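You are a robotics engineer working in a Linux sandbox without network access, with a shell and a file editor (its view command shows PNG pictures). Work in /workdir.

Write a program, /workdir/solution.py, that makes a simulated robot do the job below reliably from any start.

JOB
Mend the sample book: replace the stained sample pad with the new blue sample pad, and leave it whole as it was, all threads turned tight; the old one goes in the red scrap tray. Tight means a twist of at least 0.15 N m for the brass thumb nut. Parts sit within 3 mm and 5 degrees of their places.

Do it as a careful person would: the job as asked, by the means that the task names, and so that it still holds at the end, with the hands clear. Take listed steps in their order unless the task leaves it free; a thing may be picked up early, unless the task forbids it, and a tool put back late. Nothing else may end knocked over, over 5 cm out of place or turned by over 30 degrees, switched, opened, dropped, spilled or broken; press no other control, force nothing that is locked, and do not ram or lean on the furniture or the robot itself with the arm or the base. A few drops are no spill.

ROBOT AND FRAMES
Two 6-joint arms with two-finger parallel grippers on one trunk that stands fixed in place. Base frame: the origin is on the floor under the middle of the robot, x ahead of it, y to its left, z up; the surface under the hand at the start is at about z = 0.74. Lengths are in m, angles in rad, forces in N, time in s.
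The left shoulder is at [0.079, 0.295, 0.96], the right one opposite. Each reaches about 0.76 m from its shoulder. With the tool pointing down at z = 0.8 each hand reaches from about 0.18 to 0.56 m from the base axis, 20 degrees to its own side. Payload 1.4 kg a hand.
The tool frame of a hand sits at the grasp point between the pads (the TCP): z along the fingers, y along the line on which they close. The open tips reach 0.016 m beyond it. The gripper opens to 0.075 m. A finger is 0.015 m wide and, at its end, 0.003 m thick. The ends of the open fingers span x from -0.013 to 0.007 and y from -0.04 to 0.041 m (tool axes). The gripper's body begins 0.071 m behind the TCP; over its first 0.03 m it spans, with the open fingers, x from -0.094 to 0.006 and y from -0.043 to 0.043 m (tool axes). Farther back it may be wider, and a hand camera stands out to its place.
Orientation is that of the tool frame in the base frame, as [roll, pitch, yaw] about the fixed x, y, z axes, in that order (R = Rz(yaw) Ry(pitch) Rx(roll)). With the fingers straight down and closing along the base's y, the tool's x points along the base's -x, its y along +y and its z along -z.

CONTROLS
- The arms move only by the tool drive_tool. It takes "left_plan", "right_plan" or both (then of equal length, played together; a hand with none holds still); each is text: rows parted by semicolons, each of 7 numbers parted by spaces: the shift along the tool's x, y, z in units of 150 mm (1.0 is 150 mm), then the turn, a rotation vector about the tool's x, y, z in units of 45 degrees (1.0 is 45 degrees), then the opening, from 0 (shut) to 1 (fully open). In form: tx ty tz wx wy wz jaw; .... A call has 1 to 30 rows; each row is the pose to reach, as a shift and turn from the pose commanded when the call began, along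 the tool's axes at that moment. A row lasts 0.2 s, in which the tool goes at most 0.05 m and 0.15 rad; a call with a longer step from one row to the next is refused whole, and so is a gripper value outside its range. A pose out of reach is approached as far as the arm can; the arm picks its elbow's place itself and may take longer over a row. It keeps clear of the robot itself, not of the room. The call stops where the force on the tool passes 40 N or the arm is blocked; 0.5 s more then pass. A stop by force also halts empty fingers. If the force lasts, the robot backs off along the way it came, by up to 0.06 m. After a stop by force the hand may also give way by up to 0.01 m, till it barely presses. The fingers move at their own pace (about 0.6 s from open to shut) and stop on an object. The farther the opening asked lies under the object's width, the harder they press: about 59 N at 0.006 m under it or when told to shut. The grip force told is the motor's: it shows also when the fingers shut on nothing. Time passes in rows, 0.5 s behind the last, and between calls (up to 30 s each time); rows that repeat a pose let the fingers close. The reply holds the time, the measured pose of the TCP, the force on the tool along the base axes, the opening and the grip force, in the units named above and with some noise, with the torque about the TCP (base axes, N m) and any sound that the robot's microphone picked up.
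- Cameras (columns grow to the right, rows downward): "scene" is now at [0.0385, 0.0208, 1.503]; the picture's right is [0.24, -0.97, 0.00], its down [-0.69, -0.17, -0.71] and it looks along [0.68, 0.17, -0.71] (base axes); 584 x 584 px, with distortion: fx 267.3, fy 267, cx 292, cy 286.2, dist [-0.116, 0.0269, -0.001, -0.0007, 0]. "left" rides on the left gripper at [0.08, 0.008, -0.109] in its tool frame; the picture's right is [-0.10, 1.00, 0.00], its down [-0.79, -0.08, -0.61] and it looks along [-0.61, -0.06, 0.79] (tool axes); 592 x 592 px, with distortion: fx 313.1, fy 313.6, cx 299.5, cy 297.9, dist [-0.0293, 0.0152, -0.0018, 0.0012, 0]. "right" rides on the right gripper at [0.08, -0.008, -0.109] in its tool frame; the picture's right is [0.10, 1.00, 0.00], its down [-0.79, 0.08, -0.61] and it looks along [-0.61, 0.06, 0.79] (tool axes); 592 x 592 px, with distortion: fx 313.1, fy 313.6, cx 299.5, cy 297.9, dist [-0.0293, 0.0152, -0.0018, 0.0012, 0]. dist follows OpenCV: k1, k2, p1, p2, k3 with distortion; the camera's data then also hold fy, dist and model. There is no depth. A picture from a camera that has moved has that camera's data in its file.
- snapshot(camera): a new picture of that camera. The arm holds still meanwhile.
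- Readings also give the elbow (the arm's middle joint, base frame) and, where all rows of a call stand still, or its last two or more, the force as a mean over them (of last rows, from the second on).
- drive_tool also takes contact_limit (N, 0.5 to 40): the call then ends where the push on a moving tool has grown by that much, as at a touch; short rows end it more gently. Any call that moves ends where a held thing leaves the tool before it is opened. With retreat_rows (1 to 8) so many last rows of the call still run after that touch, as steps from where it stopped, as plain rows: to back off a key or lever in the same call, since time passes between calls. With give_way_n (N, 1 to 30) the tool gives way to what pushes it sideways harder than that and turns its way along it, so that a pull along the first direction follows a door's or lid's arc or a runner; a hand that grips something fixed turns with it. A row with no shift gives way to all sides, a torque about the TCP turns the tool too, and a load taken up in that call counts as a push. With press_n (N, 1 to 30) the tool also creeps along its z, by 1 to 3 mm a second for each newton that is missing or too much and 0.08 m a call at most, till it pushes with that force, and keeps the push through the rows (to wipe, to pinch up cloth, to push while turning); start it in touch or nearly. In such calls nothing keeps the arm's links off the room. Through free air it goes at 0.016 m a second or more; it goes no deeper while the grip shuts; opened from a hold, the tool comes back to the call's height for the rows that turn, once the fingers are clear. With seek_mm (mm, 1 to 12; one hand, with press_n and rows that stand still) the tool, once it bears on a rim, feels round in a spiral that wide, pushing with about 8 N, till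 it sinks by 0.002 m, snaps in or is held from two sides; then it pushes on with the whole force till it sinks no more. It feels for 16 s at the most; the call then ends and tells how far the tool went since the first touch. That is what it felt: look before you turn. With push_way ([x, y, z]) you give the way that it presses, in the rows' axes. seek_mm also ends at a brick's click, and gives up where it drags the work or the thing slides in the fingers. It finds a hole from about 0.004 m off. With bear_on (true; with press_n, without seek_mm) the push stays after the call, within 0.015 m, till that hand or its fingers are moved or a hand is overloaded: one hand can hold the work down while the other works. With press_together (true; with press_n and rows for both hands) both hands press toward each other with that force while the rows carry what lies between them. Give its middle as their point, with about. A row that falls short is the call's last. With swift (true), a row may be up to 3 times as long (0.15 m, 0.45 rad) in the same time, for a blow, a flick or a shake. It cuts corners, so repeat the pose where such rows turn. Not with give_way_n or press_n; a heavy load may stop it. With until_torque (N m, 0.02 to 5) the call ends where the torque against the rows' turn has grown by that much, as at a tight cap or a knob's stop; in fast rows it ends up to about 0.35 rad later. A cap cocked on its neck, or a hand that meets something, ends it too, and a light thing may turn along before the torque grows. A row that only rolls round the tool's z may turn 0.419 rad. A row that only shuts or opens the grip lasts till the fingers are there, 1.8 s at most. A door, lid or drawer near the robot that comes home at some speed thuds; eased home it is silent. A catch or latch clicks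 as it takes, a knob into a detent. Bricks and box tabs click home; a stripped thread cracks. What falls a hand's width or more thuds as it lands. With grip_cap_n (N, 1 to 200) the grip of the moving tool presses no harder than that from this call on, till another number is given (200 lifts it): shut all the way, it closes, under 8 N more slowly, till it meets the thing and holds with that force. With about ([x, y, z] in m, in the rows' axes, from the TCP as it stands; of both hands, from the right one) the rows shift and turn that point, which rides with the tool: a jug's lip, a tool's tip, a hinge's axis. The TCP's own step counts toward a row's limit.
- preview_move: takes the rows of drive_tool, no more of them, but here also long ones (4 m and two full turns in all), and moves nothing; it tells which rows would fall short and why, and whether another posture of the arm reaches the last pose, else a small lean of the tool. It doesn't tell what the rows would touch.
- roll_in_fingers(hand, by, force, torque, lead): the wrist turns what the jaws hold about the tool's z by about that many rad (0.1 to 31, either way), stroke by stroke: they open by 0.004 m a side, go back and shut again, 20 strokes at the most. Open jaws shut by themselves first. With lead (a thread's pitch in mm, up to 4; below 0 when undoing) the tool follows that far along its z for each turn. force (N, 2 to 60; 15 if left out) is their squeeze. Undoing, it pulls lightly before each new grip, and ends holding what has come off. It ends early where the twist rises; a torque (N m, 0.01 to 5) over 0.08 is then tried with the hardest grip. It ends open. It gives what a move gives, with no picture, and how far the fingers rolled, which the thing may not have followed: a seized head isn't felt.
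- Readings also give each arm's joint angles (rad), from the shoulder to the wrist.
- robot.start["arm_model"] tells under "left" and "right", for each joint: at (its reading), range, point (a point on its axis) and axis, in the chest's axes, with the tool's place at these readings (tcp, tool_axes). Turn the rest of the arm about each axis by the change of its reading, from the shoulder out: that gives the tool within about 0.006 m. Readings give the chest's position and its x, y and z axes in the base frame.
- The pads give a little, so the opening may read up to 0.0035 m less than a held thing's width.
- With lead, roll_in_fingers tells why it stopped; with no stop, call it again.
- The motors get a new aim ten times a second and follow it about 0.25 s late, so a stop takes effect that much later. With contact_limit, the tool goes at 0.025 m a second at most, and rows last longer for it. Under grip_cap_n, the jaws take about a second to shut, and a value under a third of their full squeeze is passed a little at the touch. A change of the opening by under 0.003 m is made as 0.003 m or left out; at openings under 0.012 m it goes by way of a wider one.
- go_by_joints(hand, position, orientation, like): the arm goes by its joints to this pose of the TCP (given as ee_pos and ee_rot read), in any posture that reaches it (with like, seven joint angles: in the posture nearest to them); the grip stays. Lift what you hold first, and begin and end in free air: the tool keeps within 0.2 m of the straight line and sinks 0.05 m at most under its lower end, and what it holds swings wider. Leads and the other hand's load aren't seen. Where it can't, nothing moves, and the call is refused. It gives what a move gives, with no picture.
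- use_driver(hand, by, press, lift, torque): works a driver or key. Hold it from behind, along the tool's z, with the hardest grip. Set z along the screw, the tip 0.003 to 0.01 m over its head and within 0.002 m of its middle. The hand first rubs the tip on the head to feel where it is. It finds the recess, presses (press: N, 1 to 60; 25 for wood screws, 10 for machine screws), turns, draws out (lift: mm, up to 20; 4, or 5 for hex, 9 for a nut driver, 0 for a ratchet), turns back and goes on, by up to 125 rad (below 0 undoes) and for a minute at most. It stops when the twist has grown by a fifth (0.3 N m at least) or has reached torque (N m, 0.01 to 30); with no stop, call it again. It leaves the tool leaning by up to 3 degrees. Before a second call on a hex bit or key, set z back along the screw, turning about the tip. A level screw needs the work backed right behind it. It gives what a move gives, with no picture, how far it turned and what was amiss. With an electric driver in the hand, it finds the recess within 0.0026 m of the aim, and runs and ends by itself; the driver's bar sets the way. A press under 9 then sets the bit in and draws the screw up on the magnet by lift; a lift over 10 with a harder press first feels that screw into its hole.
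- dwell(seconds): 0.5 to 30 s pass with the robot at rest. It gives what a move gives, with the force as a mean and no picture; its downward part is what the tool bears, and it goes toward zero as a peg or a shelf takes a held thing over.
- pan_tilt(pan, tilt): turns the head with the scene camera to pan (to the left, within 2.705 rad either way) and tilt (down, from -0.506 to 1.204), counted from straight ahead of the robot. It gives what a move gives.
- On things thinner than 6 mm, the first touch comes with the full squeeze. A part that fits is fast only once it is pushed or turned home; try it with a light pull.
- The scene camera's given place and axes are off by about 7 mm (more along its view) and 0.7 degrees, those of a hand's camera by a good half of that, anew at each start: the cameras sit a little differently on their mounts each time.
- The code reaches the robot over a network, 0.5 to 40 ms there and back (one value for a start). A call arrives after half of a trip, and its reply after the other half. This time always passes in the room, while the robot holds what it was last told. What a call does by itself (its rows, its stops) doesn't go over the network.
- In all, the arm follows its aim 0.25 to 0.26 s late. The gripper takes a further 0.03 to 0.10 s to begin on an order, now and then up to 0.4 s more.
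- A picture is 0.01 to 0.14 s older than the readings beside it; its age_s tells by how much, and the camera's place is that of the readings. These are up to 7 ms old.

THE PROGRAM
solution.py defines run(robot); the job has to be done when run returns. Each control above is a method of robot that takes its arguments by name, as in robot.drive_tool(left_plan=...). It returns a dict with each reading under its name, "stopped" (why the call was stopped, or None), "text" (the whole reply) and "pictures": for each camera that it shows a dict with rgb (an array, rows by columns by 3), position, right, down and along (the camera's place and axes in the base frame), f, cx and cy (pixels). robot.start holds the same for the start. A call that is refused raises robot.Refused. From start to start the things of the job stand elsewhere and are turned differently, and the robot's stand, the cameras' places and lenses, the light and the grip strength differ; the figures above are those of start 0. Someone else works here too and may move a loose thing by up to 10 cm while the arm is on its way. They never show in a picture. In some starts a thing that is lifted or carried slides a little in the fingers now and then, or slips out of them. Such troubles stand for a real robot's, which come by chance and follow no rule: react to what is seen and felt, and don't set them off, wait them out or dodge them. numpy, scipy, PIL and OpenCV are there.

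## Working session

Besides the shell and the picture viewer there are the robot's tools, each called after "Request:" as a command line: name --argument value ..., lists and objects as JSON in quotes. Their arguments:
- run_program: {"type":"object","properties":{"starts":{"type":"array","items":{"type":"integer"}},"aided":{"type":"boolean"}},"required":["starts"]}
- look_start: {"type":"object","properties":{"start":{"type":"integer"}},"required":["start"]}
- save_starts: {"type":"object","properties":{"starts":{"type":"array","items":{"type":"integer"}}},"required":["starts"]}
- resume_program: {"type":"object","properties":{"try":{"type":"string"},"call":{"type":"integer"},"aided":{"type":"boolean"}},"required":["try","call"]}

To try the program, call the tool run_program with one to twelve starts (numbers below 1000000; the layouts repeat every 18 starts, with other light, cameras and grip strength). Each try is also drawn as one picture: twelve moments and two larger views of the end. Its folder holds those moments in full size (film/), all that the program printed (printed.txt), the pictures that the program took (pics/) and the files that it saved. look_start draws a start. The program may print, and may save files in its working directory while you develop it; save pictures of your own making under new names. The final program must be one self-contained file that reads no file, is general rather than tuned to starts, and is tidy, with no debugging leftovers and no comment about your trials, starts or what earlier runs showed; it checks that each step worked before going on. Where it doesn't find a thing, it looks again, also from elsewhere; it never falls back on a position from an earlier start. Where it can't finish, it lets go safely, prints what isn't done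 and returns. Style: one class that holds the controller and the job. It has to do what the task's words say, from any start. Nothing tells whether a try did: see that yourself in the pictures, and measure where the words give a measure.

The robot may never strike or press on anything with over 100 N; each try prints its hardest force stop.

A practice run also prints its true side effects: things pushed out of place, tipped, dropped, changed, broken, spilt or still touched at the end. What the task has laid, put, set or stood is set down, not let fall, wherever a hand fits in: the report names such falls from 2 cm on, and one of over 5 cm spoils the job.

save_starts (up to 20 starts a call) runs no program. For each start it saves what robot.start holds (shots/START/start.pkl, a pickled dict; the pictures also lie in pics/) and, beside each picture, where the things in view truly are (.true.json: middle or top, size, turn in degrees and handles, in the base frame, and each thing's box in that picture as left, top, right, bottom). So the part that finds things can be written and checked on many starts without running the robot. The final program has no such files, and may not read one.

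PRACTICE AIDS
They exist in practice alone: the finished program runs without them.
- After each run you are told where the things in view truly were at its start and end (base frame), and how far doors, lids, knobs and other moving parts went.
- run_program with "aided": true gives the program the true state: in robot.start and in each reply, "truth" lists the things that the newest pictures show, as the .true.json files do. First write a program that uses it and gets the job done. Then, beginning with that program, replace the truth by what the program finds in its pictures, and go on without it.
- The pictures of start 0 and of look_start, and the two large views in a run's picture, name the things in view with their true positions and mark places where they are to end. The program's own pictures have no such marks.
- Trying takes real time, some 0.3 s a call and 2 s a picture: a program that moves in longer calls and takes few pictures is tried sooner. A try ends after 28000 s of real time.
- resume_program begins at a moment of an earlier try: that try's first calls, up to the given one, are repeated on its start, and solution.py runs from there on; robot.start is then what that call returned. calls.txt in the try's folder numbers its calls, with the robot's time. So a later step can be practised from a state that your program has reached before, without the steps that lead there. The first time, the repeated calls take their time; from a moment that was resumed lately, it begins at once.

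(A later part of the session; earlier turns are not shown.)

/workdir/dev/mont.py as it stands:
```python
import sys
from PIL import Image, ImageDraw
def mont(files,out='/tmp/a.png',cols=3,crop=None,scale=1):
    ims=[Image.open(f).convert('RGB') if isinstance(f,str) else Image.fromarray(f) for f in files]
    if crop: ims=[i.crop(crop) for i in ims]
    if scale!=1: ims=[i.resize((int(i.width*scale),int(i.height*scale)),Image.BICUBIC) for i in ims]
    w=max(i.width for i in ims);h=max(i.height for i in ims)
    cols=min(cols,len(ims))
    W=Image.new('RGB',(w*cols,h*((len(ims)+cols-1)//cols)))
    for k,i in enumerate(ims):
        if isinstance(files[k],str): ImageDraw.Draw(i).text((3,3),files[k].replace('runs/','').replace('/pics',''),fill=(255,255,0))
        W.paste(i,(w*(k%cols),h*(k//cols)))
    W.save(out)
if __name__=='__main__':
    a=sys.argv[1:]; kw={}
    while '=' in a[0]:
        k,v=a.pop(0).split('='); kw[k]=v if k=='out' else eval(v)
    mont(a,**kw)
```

```bash
cd /workdir; ls runs; cut -c1-100 runs/007_start0/printed.txt | sed -n '1~2p';  python3 dev/mont.py cols=3  $(ls runs/007_start0/pics/*_right.png | sed -n '2,3p') $(ls runs/007_start0/pics/*_left.png | sed -n '2,5p')
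```

```text
003_start0
004_start0
005_start0
006_start0
007_start0
007_start10
007_start17
 t 16.5 e [-0.  -1.1  0.5] [-0.2 -0.4  0.4] F [-0.2, 0.8, 0.0] T [-0.02, -0.02, 0.01] o 0.0747 0.0 
 t 19.1 e [-1.3  1.  -3.1] [-0.1  0.6 -0.1] F [3.7, -0.9, 0.7] T [-0.04, 0.04, -0.03] o 0.0747 0.0 
 t 22.2 e [ 0.4  0.1 -2.3] [0.4 0.3 0.2] F [2.4, -1.8, 0.9] T [0.03, 0.04, 0.09] o 0.0747 0.0 
 t 25.2 e [ 1.  -1.3  1. ] [-0.2 -0.2 -0.2] F [6.9, -2.3, -0.3] T [0.07, 0.05, -0.01] o 0.0747 0.0 
 t 27.9 e [ 0.2 -0.9  0.8] [-0.4 -0.2 -0.1] F [-12.0, 4.7, 0.2] T [-0.15, -0.04, 0.01] o 0.0747 0.1 
 t 30.9 e [-2.3 -1.5 -3.1] [-0.2  0.7 -0. ] F [3.2, -0.7, -0.1] T [-0.02, 0.01, -0.06] o 0.0747 0.0 
 t 34.0 e [-1.7  0.1 -2.9] [ 0.3  0.8 -0.4] F [2.9, -1.4, 0.3] T [0.03, 0.03, -0.03] o 0.0747 0.0 
 t 36.6 e [0.8 0.7 0.9] [ 0.3 -0.5  0.2] F [-3.5, -1.0, -0.4] T [0.01, -0.04, 0.06] o 0.0747 0.2 
 t 39.7 e [-0.9  0.7  3.5] [-0.4 -0.4 -0.2] F [-2.6, 1.3, -0.3] T [-0.05, -0.07, 0.01] o 0.0747 0.1 
 t 42.3 e [-0.9  0.8  1.8] [ 0.1 -0.   0. ] F [-2.6, -0.1, -0.2] T [0.02, 0.01, 0.01] o 0.0747 0.0 
 t 45.0 e [-0.7 -1.   1.5] [ 0.2 -0.2  0.1] F [4.5, -2.0, -0.2] T [0.04, 0.07, 0.03] o 0.0747 0.1 
 t 48.0 e [-0.4  1.1 -1.3] [-0.2  0.5 -0.2] F [4.0, -0.8, 0.3] T [-0.07, 0.05, -0.01] o 0.0747 0.0 
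 t 51.1 e [0.5 1.2 0.6] [-0.  -0.3  0.2] F [9.3, -1.7, -0.2] T [-0.02, 0.05, 0.06] o 0.0747 0.1 
 t 53.7 e [-0.4 -0.7  1.4] [-0.2 -0.2 -0.1] F [-12.9, 3.9, -0.7] T [-0.02, -0.11, 0.09] o 0.0747 0.2
 t 56.8 e [-0.8 -0.3 -1.4] [ 0.5  0.2 -0.1] F [10.9, -3.5, -0.2] T [0.14, 0.11, 0.06] o 0.0747 0.0 
 t 59.8 e [-2.3  0.5 -1.3] [ 0.1  0.6 -0. ] F [8.7, -2.2, -0.2] T [-0.14, -0.04, -0.02] o 0.0747 0.2
 t 62.5 e [-1.1 -0.   0.1] [-0.4  0.1  0.1] F [0.3, -0.1, 0.1] T [-0.03, 0.07, -0.09] o 0.0747 0.1 
 t 71.1 e [-2.4 -8.4  5.7] [-1.1  0.7 -3.6] F [4.8, 0.0, 1.8] T [-0.09, 0.03, 0.02] o 0.075 0.0 
```

View /tmp/a.png

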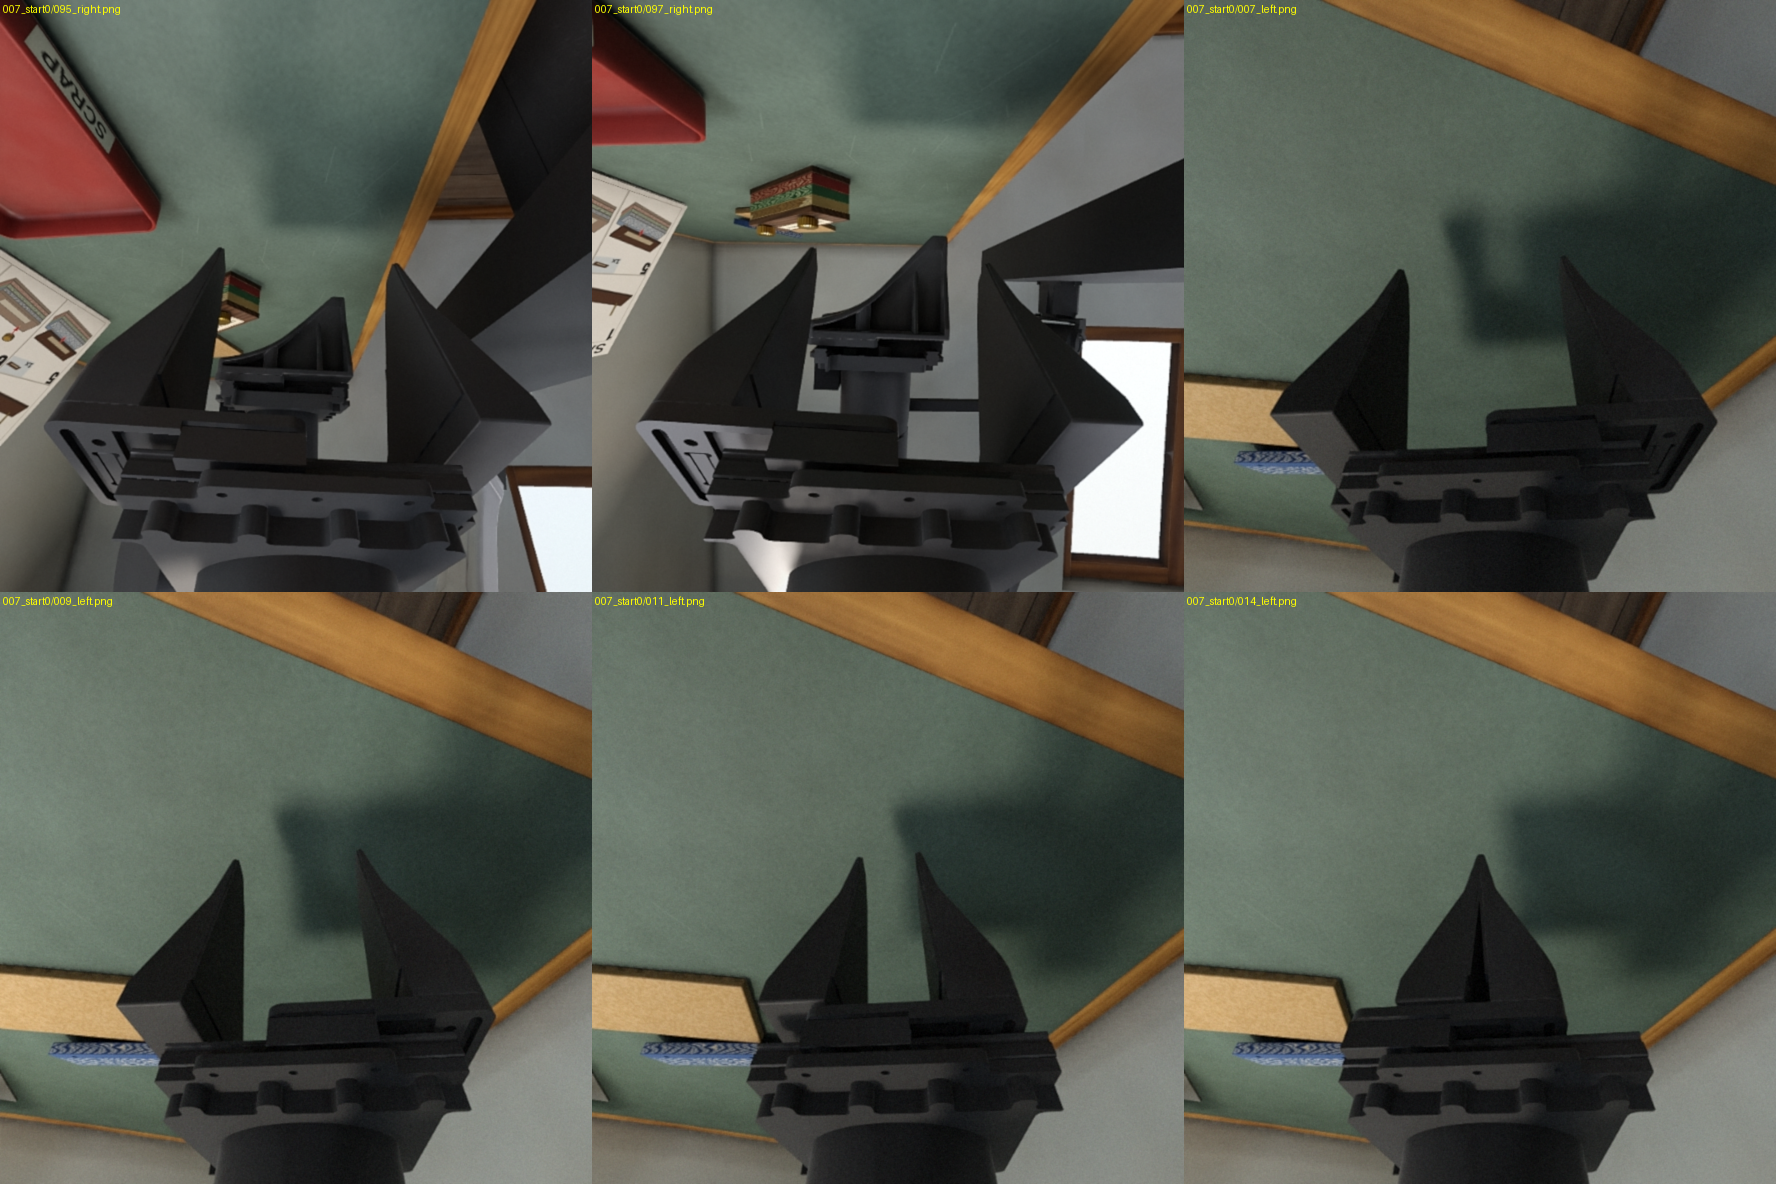

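```bash
cd /workdir; cat > dev/vis0.py <<'EOF'
import numpy as np, cv2, pickle
from types import SimpleNamespace as NS
from scipy.spatial.transform import Rotation as Rot
np.set_printoptions(precision=4, suppress=True, linewidth=200)
def frame(p=(0,0,0), rv=(0,0,0)):
    T=np.eye(4); T[:3,:3]=cv2.Rodrigues(np.array(rv,float))[0]; T[:3,3]=p; return T
inv=np.linalg.inv
def app(T,P): return np.asarray(P,float)@T[:3,:3].T+T[:3,3]
def twist(T): return np.r_[T[:3,3],Rot.from_matrix(T[:3,:3]).as_rotvec()]
def view(pic):
    T=np.eye(4); u,_,vt=np.linalg.svd(np.array([pic['right'],pic['down'],pic['along']]).T); T[:3,:3]=u@vt; T[:3,3]=pic['position']
    return NS(T=T,rgb=np.asarray(pic['rgb'],np.float32),f=np.array([pic['f'],pic['fy']]),c=np.array([pic['cx'],pic['cy']]),dist=np.array(pic['dist']),hidden=None)
def project(v,P):
    z=np.maximum(P[...,2],1e-3); x=P[...,0]/z; y=P[...,1]/z; k1,k2,p1,p2,k3=v.dist; r=np.minimum(x*x+y*y,4); g=1+r*(k1+r*(k2+r*k3))
    return np.stack([x*g+2*p1*x*y+p2*(r+2*x*x),y*g+p1*(r+2*y*y)+2*p2*x*y],-1)*v.f+v.c
def sample(img,uv):
    s=uv.shape[:-1]; m=uv.reshape(-1,s[-1],2).astype(np.float32)
    return cv2.remap(img,m,None,cv2.INTER_LINEAR,borderMode=cv2.BORDER_REPLICATE).reshape(s+img.shape[2:])
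N=8
def line(a,b,out,kind,step=0.012):
    a,b=np.array(a,float),np.array(b,float); n=max(1,round(np.linalg.norm(b-a)/step))
    t=(np.arange(n*N)+1)/(n*N+1)
    return [(P,np.tile(np.array(out,float),(N,1)),kind) for P in (a+t[:,None]*(b-a)).reshape(n,N,3)]
def rect(x0,x1,y0,y1,z,kind):
    return line((x0,y0,z),(x1,y0,z),(0,-1,0),kind)+line((x0,y1,z),(x1,y1,z),(0,1,0),kind)+line((x0,y0,z),(x0,y1,z),(-1,0,0),kind,.008)+line((x1,y0,z),(x1,y1,z),(1,0,0),kind,.008)
def ring(c,r,kind,n=8):
    a=(np.arange(n*N)+.5)/(n*N)*2*np.pi; o=np.stack([np.cos(a),np.sin(a),0*a],-1).reshape(n,N,3)
    return [(np.array(c)+r*k,k,kind) for k in o]
def behind(P,eye,lo,hi):
    d=P-eye; d=np.where(np.abs(d)<1e-9,1e-9,d); a=(np.array(lo)-eye)/d; b=(np.array(hi)-eye)/d
    n=np.minimum(a,b).max(-1); f=np.maximum(a,b).min(-1)
    return (n<f)&(n<1)&(f>0)
ANY,LIGHT,DARK,BRASS,BLUE=range(5)
def profiles(v,T,model,reach):
    P,O,K=model.P,model.O,model.K
    eye=inv(T)[:3,3]; uv=project(v,app(T,P)); h,w=v.rgb.shape[:2]
    ok=(uv>3).all(-1)&(uv<[w-4,h-4]).all(-1)
    if v.hidden is not None: ok&=sample(v.hidden,uv)==0
    for lo,hi in model.boxes: ok&=~behind(P,eye,lo,hi)
    for lo,hi in model.knobs: ok&=~behind(P,eye,lo,hi)|(K==BRASS)[:,None]
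    keep=ok.all(1); P,O,K,uv=P[keep],O[keep],K[keep],uv[keep]
    t=np.gradient(uv,axis=1); n=np.stack([-t[...,1],t[...,0]],-1); n/=np.linalg.norm(n,axis=-1,keepdims=True)+1e-9
    n*=np.where(((project(v,app(T,P+1e-4*O))-uv)*n).sum(-1,keepdims=True)<0,-1,1)
    d=np.arange(-reach-1,reach+1.01,.5 if reach<10 else 1)
    col=sample(v.rgb,uv[:,:,None]+n[:,:,None]*d[:,None]).mean(1)
    k=2 if reach<10 else 1
    a,b=col[:,:-2*k],col[:,2*k:]; d=d[k:-k]
    level=cv2.blur(col,(4*k+1,1))[:,k:-k] if reach>=5 else col.mean(1,keepdims=True)
    g=(a-b)/(level+20)
    lum=g.mean(-1); red=g[...,0]-g[...,1]; yel=(g[...,0]+g[...,1])/2-g[...,2]
    r=np.sqrt(lum**2+4*red**2+2*yel**2)
    r=np.choose(K[:,None],[r,lum,-lum,r,r]).clip(0)
    J=np.stack([((project(v,app(T@frame(e[:3],e[3:]),P))-uv)*n).sum(-1).mean(1)/1e-5 for e in np.eye(6)*1e-5],-1)
    return NS(d=d,r=r,J=J,uv=uv,n=n,K=K,keep=keep)
def peaks(r):
    p=np.zeros_like(r); m=(r[:,1:-1]>=r[:,:-2])&(r[:,1:-1]>r[:,2:]); p[:,1:-1]=r[:,1:-1]*m; return p
def search(pr,off,info,cov,sigmas,n,rng):
    p=peaks(pr.r); s=p**2/(p**2+np.where(pr.K==LIGHT,.3,.12)[:,None]**2)*np.where(pr.K==LIGHT,2,1)[:,None]
    x=np.vstack([np.zeros(6),rng.multivariate_normal(np.zeros(6),cov,n)]); rows=np.arange(len(s)); step=pr.d[1]-pr.d[0]
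    for sg in sigmas:
        a=s[:,None,:]*np.exp(-.5*((pr.d[:,None]-pr.d)/sg)**2); best=a.max(-1); aim=pr.d[a.argmax(-1)]
        for it in range(4):
            i=np.rint((x@pr.J.T-pr.d[0])/step).astype(int); j=i.clip(0,len(pr.d)-1)
            w=best[rows,j]*(i==j)
            if it==3: break
            WJ=w[...,None]*pr.J/sg**2
            x=np.linalg.solve(WJ.transpose(0,2,1)@pr.J+info,((WJ*aim[rows,j][...,None]).sum(1)-info@off)[...,None])[...,0]
    score=w.sum(1)-.3*np.einsum('ni,ij,nj->n',x+off,info,x+off)
    return x[score.argmax()]
def fit(v,T0,model,cov,reach=40):
    rng=np.random.default_rng(0); info=inv(cov); T=T0
    small=inv(info+np.diag(1/np.array([.002]*3+[.03]*3)**2))
    for rc,c,sg,n in ((reach,cov,(6,3,1.5),300),(12,small,(3,1.5,1),100),(6,small/4,(1.5,.8),40)):
        pr=profiles(v,T,model,rc); x=search(pr,twist(inv(T0)@T),info,c,sg,n,rng); T=T@frame(x[:3],x[3:])
    for it in range(4):
        pr=profiles(v,T,model,3); p=peaks(pr.r)*np.exp(-.5*(pr.d/1.5)**2); i=p.argmax(1).clip(1,len(pr.d)-2); rows=np.arange(len(i))
        a,b,c=(pr.r[rows,i+k] for k in(-1,0,1)); e=pr.d[i]+.5*(.5*(a-c)/np.minimum(a-2*b+c,-1e-9)).clip(-1,1)
        s=(p.max(1)>0)*b**2/(b**2+.1**2); x=np.zeros(6); off=twist(inv(T0)@T)
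        for k in range(4):
            w=s/(1+((e-pr.J@x)/.6)**2)**2; H=pr.J.T@(w[:,None]*pr.J)/.4**2
            x=np.linalg.solve(H+info,pr.J.T@(w*e)/.4**2-info@off)
        T=T@frame(x[:3],x[3:])
    return NS(T=T,H=H,q=w.mean(),n=w.sum(),pr=pr,e=e-pr.J@x,w=w,s=s)
def build(pieces,boxes=(),knobs=()):
    return NS(P=np.array([p[0] for p in pieces]),O=np.array([p[1] for p in pieces]),K=np.array([p[2] for p in pieces]),boxes=boxes,knobs=knobs)
def draw(v,f,S=2):
    im=cv2.resize(v.rgb,None,fx=S,fy=S,interpolation=cv2.INTER_CUBIC).clip(0,255).astype(np.uint8)
    for uv,w in zip(f.pr.uv,f.w):
        cv2.polylines(im,[(((uv[1:-1]+.5)*S-.5)*16).astype(np.int32)],False,(0,255,0) if w>.3 else (255,0,255),1,cv2.LINE_AA,4)
    return im
def rectify(v,T,z,S=6000,hx=.085,hy=.04):
    x,y=np.meshgrid(np.arange(-hx,hx,1/S),-np.arange(-hy,hy,1/S))
    return sample(v.rgb,project(v,app(T,np.stack([x,y,0*x+z],-1)))).astype(np.uint8)
def tool(d,h='left'):
    T=np.eye(4); T[:3,:3]=Rot.from_euler('xyz',d[h+'_ee_rot']).as_matrix(); T[:3,3]=d[h+'_ee_pos']; return T
EOF
cat > dev/t2.py <<'EOF'
import sys; sys.path.insert(0,'dev')
from vis0 import *
from mont import mont
d=pickle.load(open('runs/004_start0/l2.pkl','rb')); v=view(d['pictures']['left'])
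uv=(np.array([[1177,117],[1445,55],[1511,585],[1345,604]])-[1100,0]+[300,100])/2.-.25
P=np.array([[.075,.029,.052],[.075,-.029,.052],[-.075,-.029,.052],[-.075,.029,.052]])
K=np.array([[v.f[0],0,v.c[0]],[0,v.f[1],v.c[1]],[0,0,1]])
_,r,t=cv2.solvePnP(P,uv,K,v.dist); T=frame(t[:,0],r[:,0])
m=build(rect(-.075,.075,-.029,.029,.052,ANY))
f=fit(v,T,m,np.diag([.002]*3+[.03]*3)**2,12); print(f.q,f.e.round(1),twist(f.T),np.sqrt(np.diag(inv(f.H))))
a=rectify(v,f.T,.052);b=rectify(v,f.T,.066)
for im in(a,b):
    for x in range(-80,81,10): cv2.line(im,(510+x*6,0),(510+x*6,10 if x else 30),(255,255,0))
    for y in range(-30,31,10): cv2.line(im,(0,240+y*6),(10 if y else 30,240+y*6),(255,255,0))
r=cv2.imread('runs/007_start0/pics/097_right.png')[220:380,200:380,::-1]
mont([np.vstack([a,b]),cv2.resize(cv2.convertScaleAbs(r,alpha=2),None,fx=4,fy=4,interpolation=cv2.INTER_CUBIC)],scale=.85)
EOF
python3 dev/t2.py
```

```text
0.7660291662642384 [-0.3 -0.1 -0.   0.1  0.1  0.2  0.3  0.4  0.2 -0.  -0.3 -0.5  1.6 -0.6  0.2  0.1  0.  -0.1  0.1  0.1  0.1 -1.4  1.7 -0.1 -0.1 -0.1 -0.1  0.  -0.   0.   0.3 -0.1 -0.1  0.   0.1  0.1  0.1 -0.1] [-0.0053 -0.0561  0.2142 -1.6861  2.0539  0.6669] [0.0002 0.0005 0.0003 0.0093 0.0038 0.0013]
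```

View /tmp/a.png

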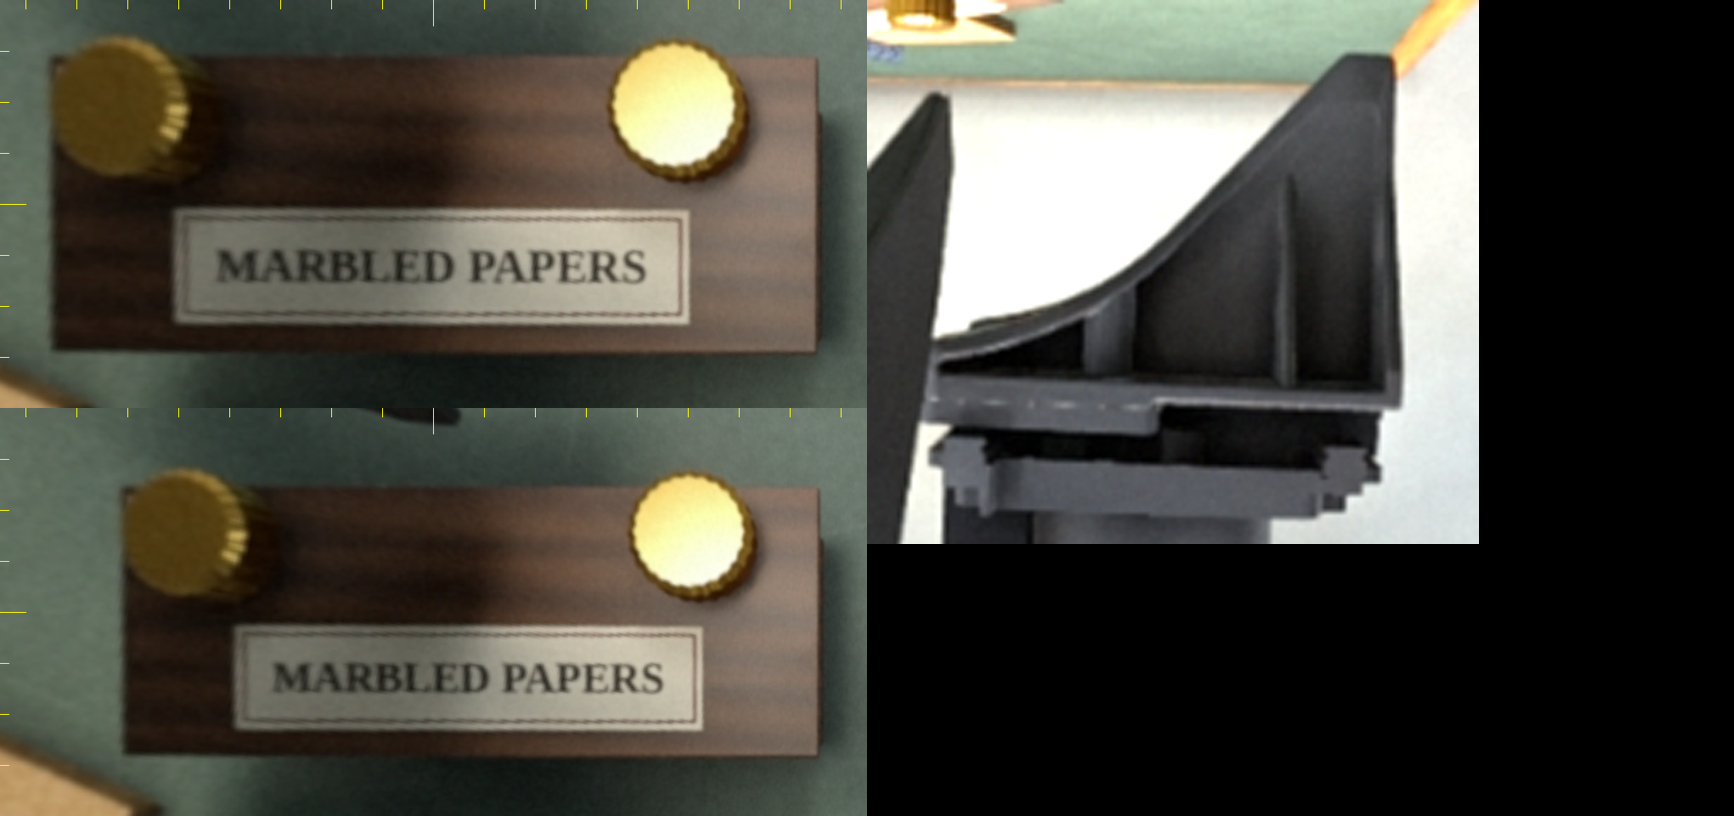

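```bash
cd /workdir; cat > dev/t3.py <<'EOF'
import sys; sys.path.insert(0,'dev')
from vis0 import *
from mont import mont
import glob
Xs=[]
for f in glob.glob('shots/*/start.pkl'):
    d=pickle.load(open(f,'rb')); Xs.append(twist(inv(tool(d))@view(d['pictures']['left']).T))
print(np.mean(Xs,0),np.std(Xs,0))
ims=[]
for n in ('f100','f033','f000'):
    d=pickle.load(open(f'runs/007_start0/{n}.pkl','rb')); v=view(d['pictures']['left']); print(d['left_opening'])
    for cx in {'f100':(217,381),'f033':(267,327),'f000':(297,)}[n]:
        im=cv2.resize(cv2.convertScaleAbs(v.rgb[250:330,cx-20:cx+20],alpha=2),None,fx=8,fy=8,interpolation=cv2.INTER_CUBIC)
        for x in range(0,40,5): cv2.line(im,(x*8+4,0),(x*8+4,10 if x!=20 else 25),(255,0,0))
        for y in range(0,80,5): cv2.line(im,(0,y*8+4),(10 if y%10 else 20,y*8+4),(255,0,0))
        ims.append(im)
mont(ims,cols=5)
# apex statistics
A=[]
for f in sorted(glob.glob('shots/*/start.pkl')):
    d=pickle.load(open(f,'rb')); g=cv2.GaussianBlur(d['pictures']['left']['rgb'].mean(-1),(0,0),.7)[235:285,365:400]
    m=g<(g[:6].mean()+g.min())/2; r=np.where(m.any(1))[0][0]; A.append((np.where(m[r+1])[0].mean()+365,r+235-.5))
print(np.array(A).T, np.median(A,0))
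EOF
python3 dev/t3.py
```

```text
[ 0.0797  0.0077 -0.1096 -0.4966 -0.5476  1.6013] [0.0008 0.001  0.0001 0.0012 0.0012 0.0009]
0.075
0.0251
0.0
[[379.5 369.5 384.5 389.  384.5 380.5 397.  386.5 386.5 366.5 379.  378.5 382.  388.  389.  387.  389.  393.5 385.  379.  383.5 396. ]
 [255.5 259.5 251.5 234.5 253.5 254.5 262.5 261.5 262.5 252.5 254.5 255.5 255.5 261.5 251.5 252.5 252.5 250.5 249.5 257.5 255.5 243.5]] [384.75 254.5 ]
```

View /tmp/a.png

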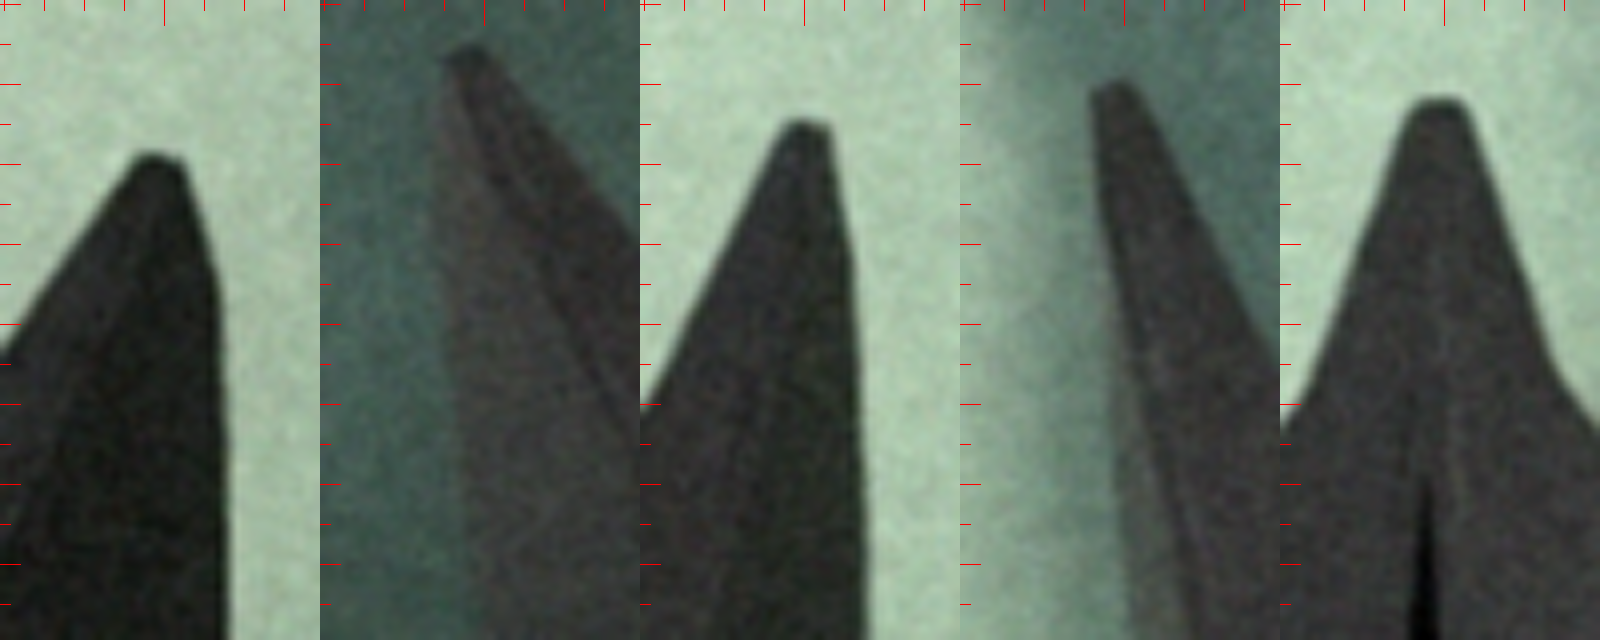

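```bash
cd /workdir; cat > dev/t4.py <<'EOF'
import sys; sys.path.insert(0,'dev')
from vis0 import *
from mont import mont
import glob
from scipy.optimize import least_squares
V=np.array([[-.04,0,-.021],[-.02,0,0.001],[-.005,0,.016],[.0055,0,.016],[.0055,.002,.016],[.006,.0068,-.003],[.006,.0175,-.028]])
def fm(V,o):
    ps=[];idx=[]
    for s in(1,-1):
        W=(V+[0,o/2,0])*[1,s,1]
        for i in range(len(V)-1):
            out=(0,-s,0) if i<3 else (1,0,1) if i==3 else (0,s,0)
            n=[4,4,2,1,4,5][i]
            l=line(W[i],W[i+1],out,DARK,np.linalg.norm(W[i]-W[i+1])/n); ps+=l*(2 if i==3 else 1)
    return build(ps)
D=[pickle.load(open(f,'rb')) for f in sorted(glob.glob('runs/007*/f[01][037][035].pkl')+glob.glob('shots/*/start.pkl')) if 'f000' not in f]
Vs=[view(d['pictures']['left']) for d in D]; X0=[inv(v.T)@tool(d) for d,v in zip(D,Vs)]
cov=np.diag([.004]*3+[.006]*3)**2
V0=V.copy()
for it in range(4):
    F=[fit(v,x,fm(V,d['left_opening']),cov,25) for v,x,d in zip(Vs,X0,D)]
    print(np.round([f.q for f in F],2))
    tg=[]
    for f,v,d in zip(F,Vs,D):
        uv=project(v,app(f.T,fm(V,d['left_opening']).P[f.pr.keep])); tg.append((uv*f.pr.n).sum(-1).mean(1)+f.e)
    def res(p):
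        W=p[:V.size].reshape(-1,3); r=[((W-V0)/.003).ravel(),(W[3]-V0[3])/[1e-5,1e-3,1e-5],(W[4]-V0[4])[[0,2]]/2e-4,[(W[2,2]-.016)/1e-4],(W[5:,0]-.006)/3e-4]
        ms={}
        for k,(f,v,d) in enumerate(zip(F,Vs,D)):
            x=p[V.size+6*k:][:6]; T=f.T@frame(x[:3],x[3:]); o=d['left_opening']
            if o not in ms: ms[o]=fm(W,o)
            uv=project(v,app(T,ms[o].P[f.pr.keep]))
            r+=[((uv*f.pr.n).sum(-1).mean(1)-tg[k])*np.sqrt(f.w if it>1 else f.s)/.3,twist(inv(X0[k])@T)/np.sqrt(np.diag(cov))]
        return np.concatenate(r)
    if it<3:
        s=least_squares(res,np.r_[V.ravel(),np.zeros(6*len(D))],max_nfev=4,x_scale=1e-3); V=s.x[:V.size].reshape(-1,3)
print((V*1e3).round(2).tolist())
E=np.array([np.r_[inv(f.T)[:3,3]*1e3,np.degrees(twist(inv(x)@f.T)[3:])] for f,x in zip(F,X0)]); print(E[:10].round(2)); print(E[9:].mean(0),E[9:].std(0))
print(np.sqrt(np.diag(inv(F[0].H+inv(cov)))), np.median([np.abs(f.e).mean() for f in F]))
mont([draw(Vs[k],F[k])[470:780,260:920] for k in (2,12,22,25)],cols=2)
EOF
time python3 dev/t4.py
```

```text
[0.37 0.28 0.3  0.35 0.3  0.32 0.36 0.27 0.3  0.41 0.36 0.4  0.37 0.4  0.4  0.39 0.4  0.39 0.38 0.4  0.38 0.38 0.38 0.43 0.4  0.38 0.38 0.32 0.4  0.39 0.37]
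[0.58 0.49 0.49 0.56 0.58 0.56 0.6  0.46 0.47 0.65 0.62 0.63 0.6  0.66 0.66 0.65 0.67 0.63 0.58 0.65 0.64 0.62 0.6  0.66 0.65 0.63 0.7  0.61 0.65 0.68 0.59]
[0.63 0.51 0.56 0.6  0.6  0.59 0.64 0.49 0.51 0.7  0.64 0.71 0.63 0.71 0.69 0.7  0.72 0.7  0.67 0.7  0.7  0.7  0.69 0.73 0.66 0.69 0.72 0.66 0.72 0.72 0.67]
[0.66 0.51 0.55 0.6  0.61 0.61 0.66 0.51 0.52 0.7  0.68 0.71 0.64 0.71 0.69 0.72 0.74 0.69 0.68 0.71 0.72 0.71 0.71 0.73 0.65 0.72 0.73 0.66 0.72 0.73 0.69]
[[-39.07, 1.36, -21.92], [-17.74, -0.11, 1.57], [-5.25, -0.02, 16.02], [5.5, -0.02, 16.0], [5.62, 2.69, 15.9], [5.78, 6.71, -7.43], [6.02, 17.6, -27.92]]
[[  82.51    9.02 -111.23   -0.12    0.01    0.21]
 [  82.99    9.19 -112.26   -0.05   -0.01    0.12]
 [  82.9     9.36 -112.31   -0.06   -0.01    0.04]
 [  80.3     6.61 -110.56    0.16    0.02    0.02]
 [  80.74    6.76 -111.51    0.14    0.04   -0.03]
 [  80.93    7.01 -111.8     0.12    0.03   -0.05]
 [  78.28    8.32 -104.25   -0.18   -0.02    0.05]
 [  79.05    8.09 -105.62   -0.14   -0.09    0.05]
 [  78.65    8.19 -105.09   -0.16   -0.11    0.02]
 [  82.99    9.32 -111.92   -0.09    0.05    0.07]]
[  81.3757    7.6988 -109.0447    0.0284    0.0292    0.0456] [2.387  2.5508 3.1459 0.1331 0.0696 0.1819]
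[0.0002 0.0001 0.0005 0.0038 0.0055 0.0033] 0.49855352016089394
real	0m23.872s
user	0m23.920s
sys	0m0.386s
```

View /tmp/a.png

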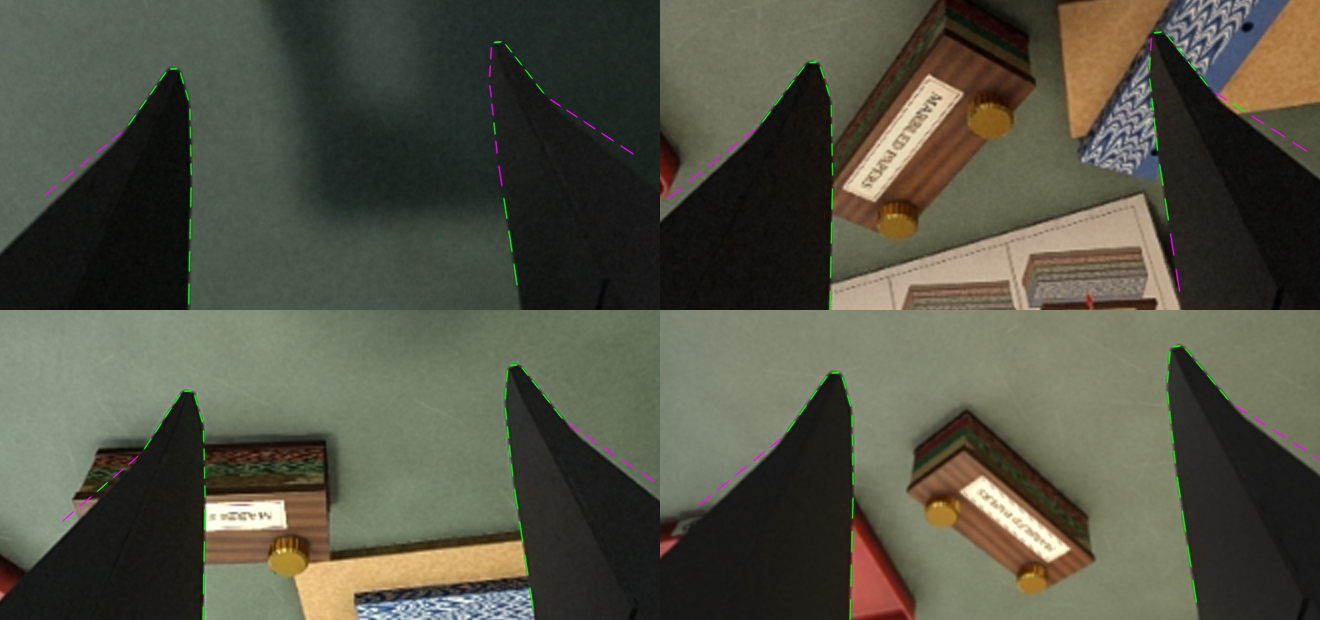

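```bash
cd /workdir; sed -i 's/^V=np.array.*/V=np.array([[-39.07, 1.36, -21.92], [-17.74, -0.11, 1.57], [-5.25, -0.02, 16.02], [5.0, -0.02, 16.0], [5.0, 2.69, 16], [5.78, 6.71, -7.43], [6.02, 15.3, -27.92]])\/1e3/; s/range(4):$/range(5):/; s/if it<3:/if it<4:/' dev/t4.py; python3 dev/t4.py | tail -14
```

```text
[0.85 0.7  0.74 0.82 0.81 0.82 0.89 0.73 0.74 0.91 0.9  0.94 0.87 0.94 0.91 0.91 0.95 0.93 0.91 0.95 0.92 0.94 0.88 0.96 0.84 0.95 0.95 0.91 0.94 0.95 0.92]
[[-39.05, 1.32, -21.9], [-17.8, -0.11, 1.84], [-5.57, 0.01, 16.0], [5.0, 0.03, 16.0], [5.21, 2.71, 15.98], [5.61, 7.29, -11.38], [5.81, 14.32, -28.75]]
[[  82.13    9.02 -111.53   -0.11   -0.03    0.21]
 [  82.92    9.16 -112.18   -0.05    0.11    0.13]
 [  82.76    9.41 -112.29   -0.08    0.08    0.04]
 [  79.93    6.17 -110.99    0.33   -0.04    0.09]
 [  80.61    6.46 -111.58    0.25    0.12    0.02]
 [  80.76    6.7  -111.89    0.2     0.1     0.03]
 [  77.48    8.31 -104.99   -0.17   -0.3     0.04]
 [  78.32    8.35 -106.1    -0.22   -0.29    0.  ]
 [  77.9     8.44 -105.6    -0.23   -0.32   -0.03]
 [  82.8     9.61 -111.92   -0.18    0.13    0.03]]
[  81.079     7.621  -109.1937    0.0602    0.0403    0.054 ] [2.3963 2.5715 3.1187 0.1579 0.1865 0.1866]
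[0.0002 0.0001 0.0005 0.0021 0.0032 0.0028] 0.09158776561503343
```

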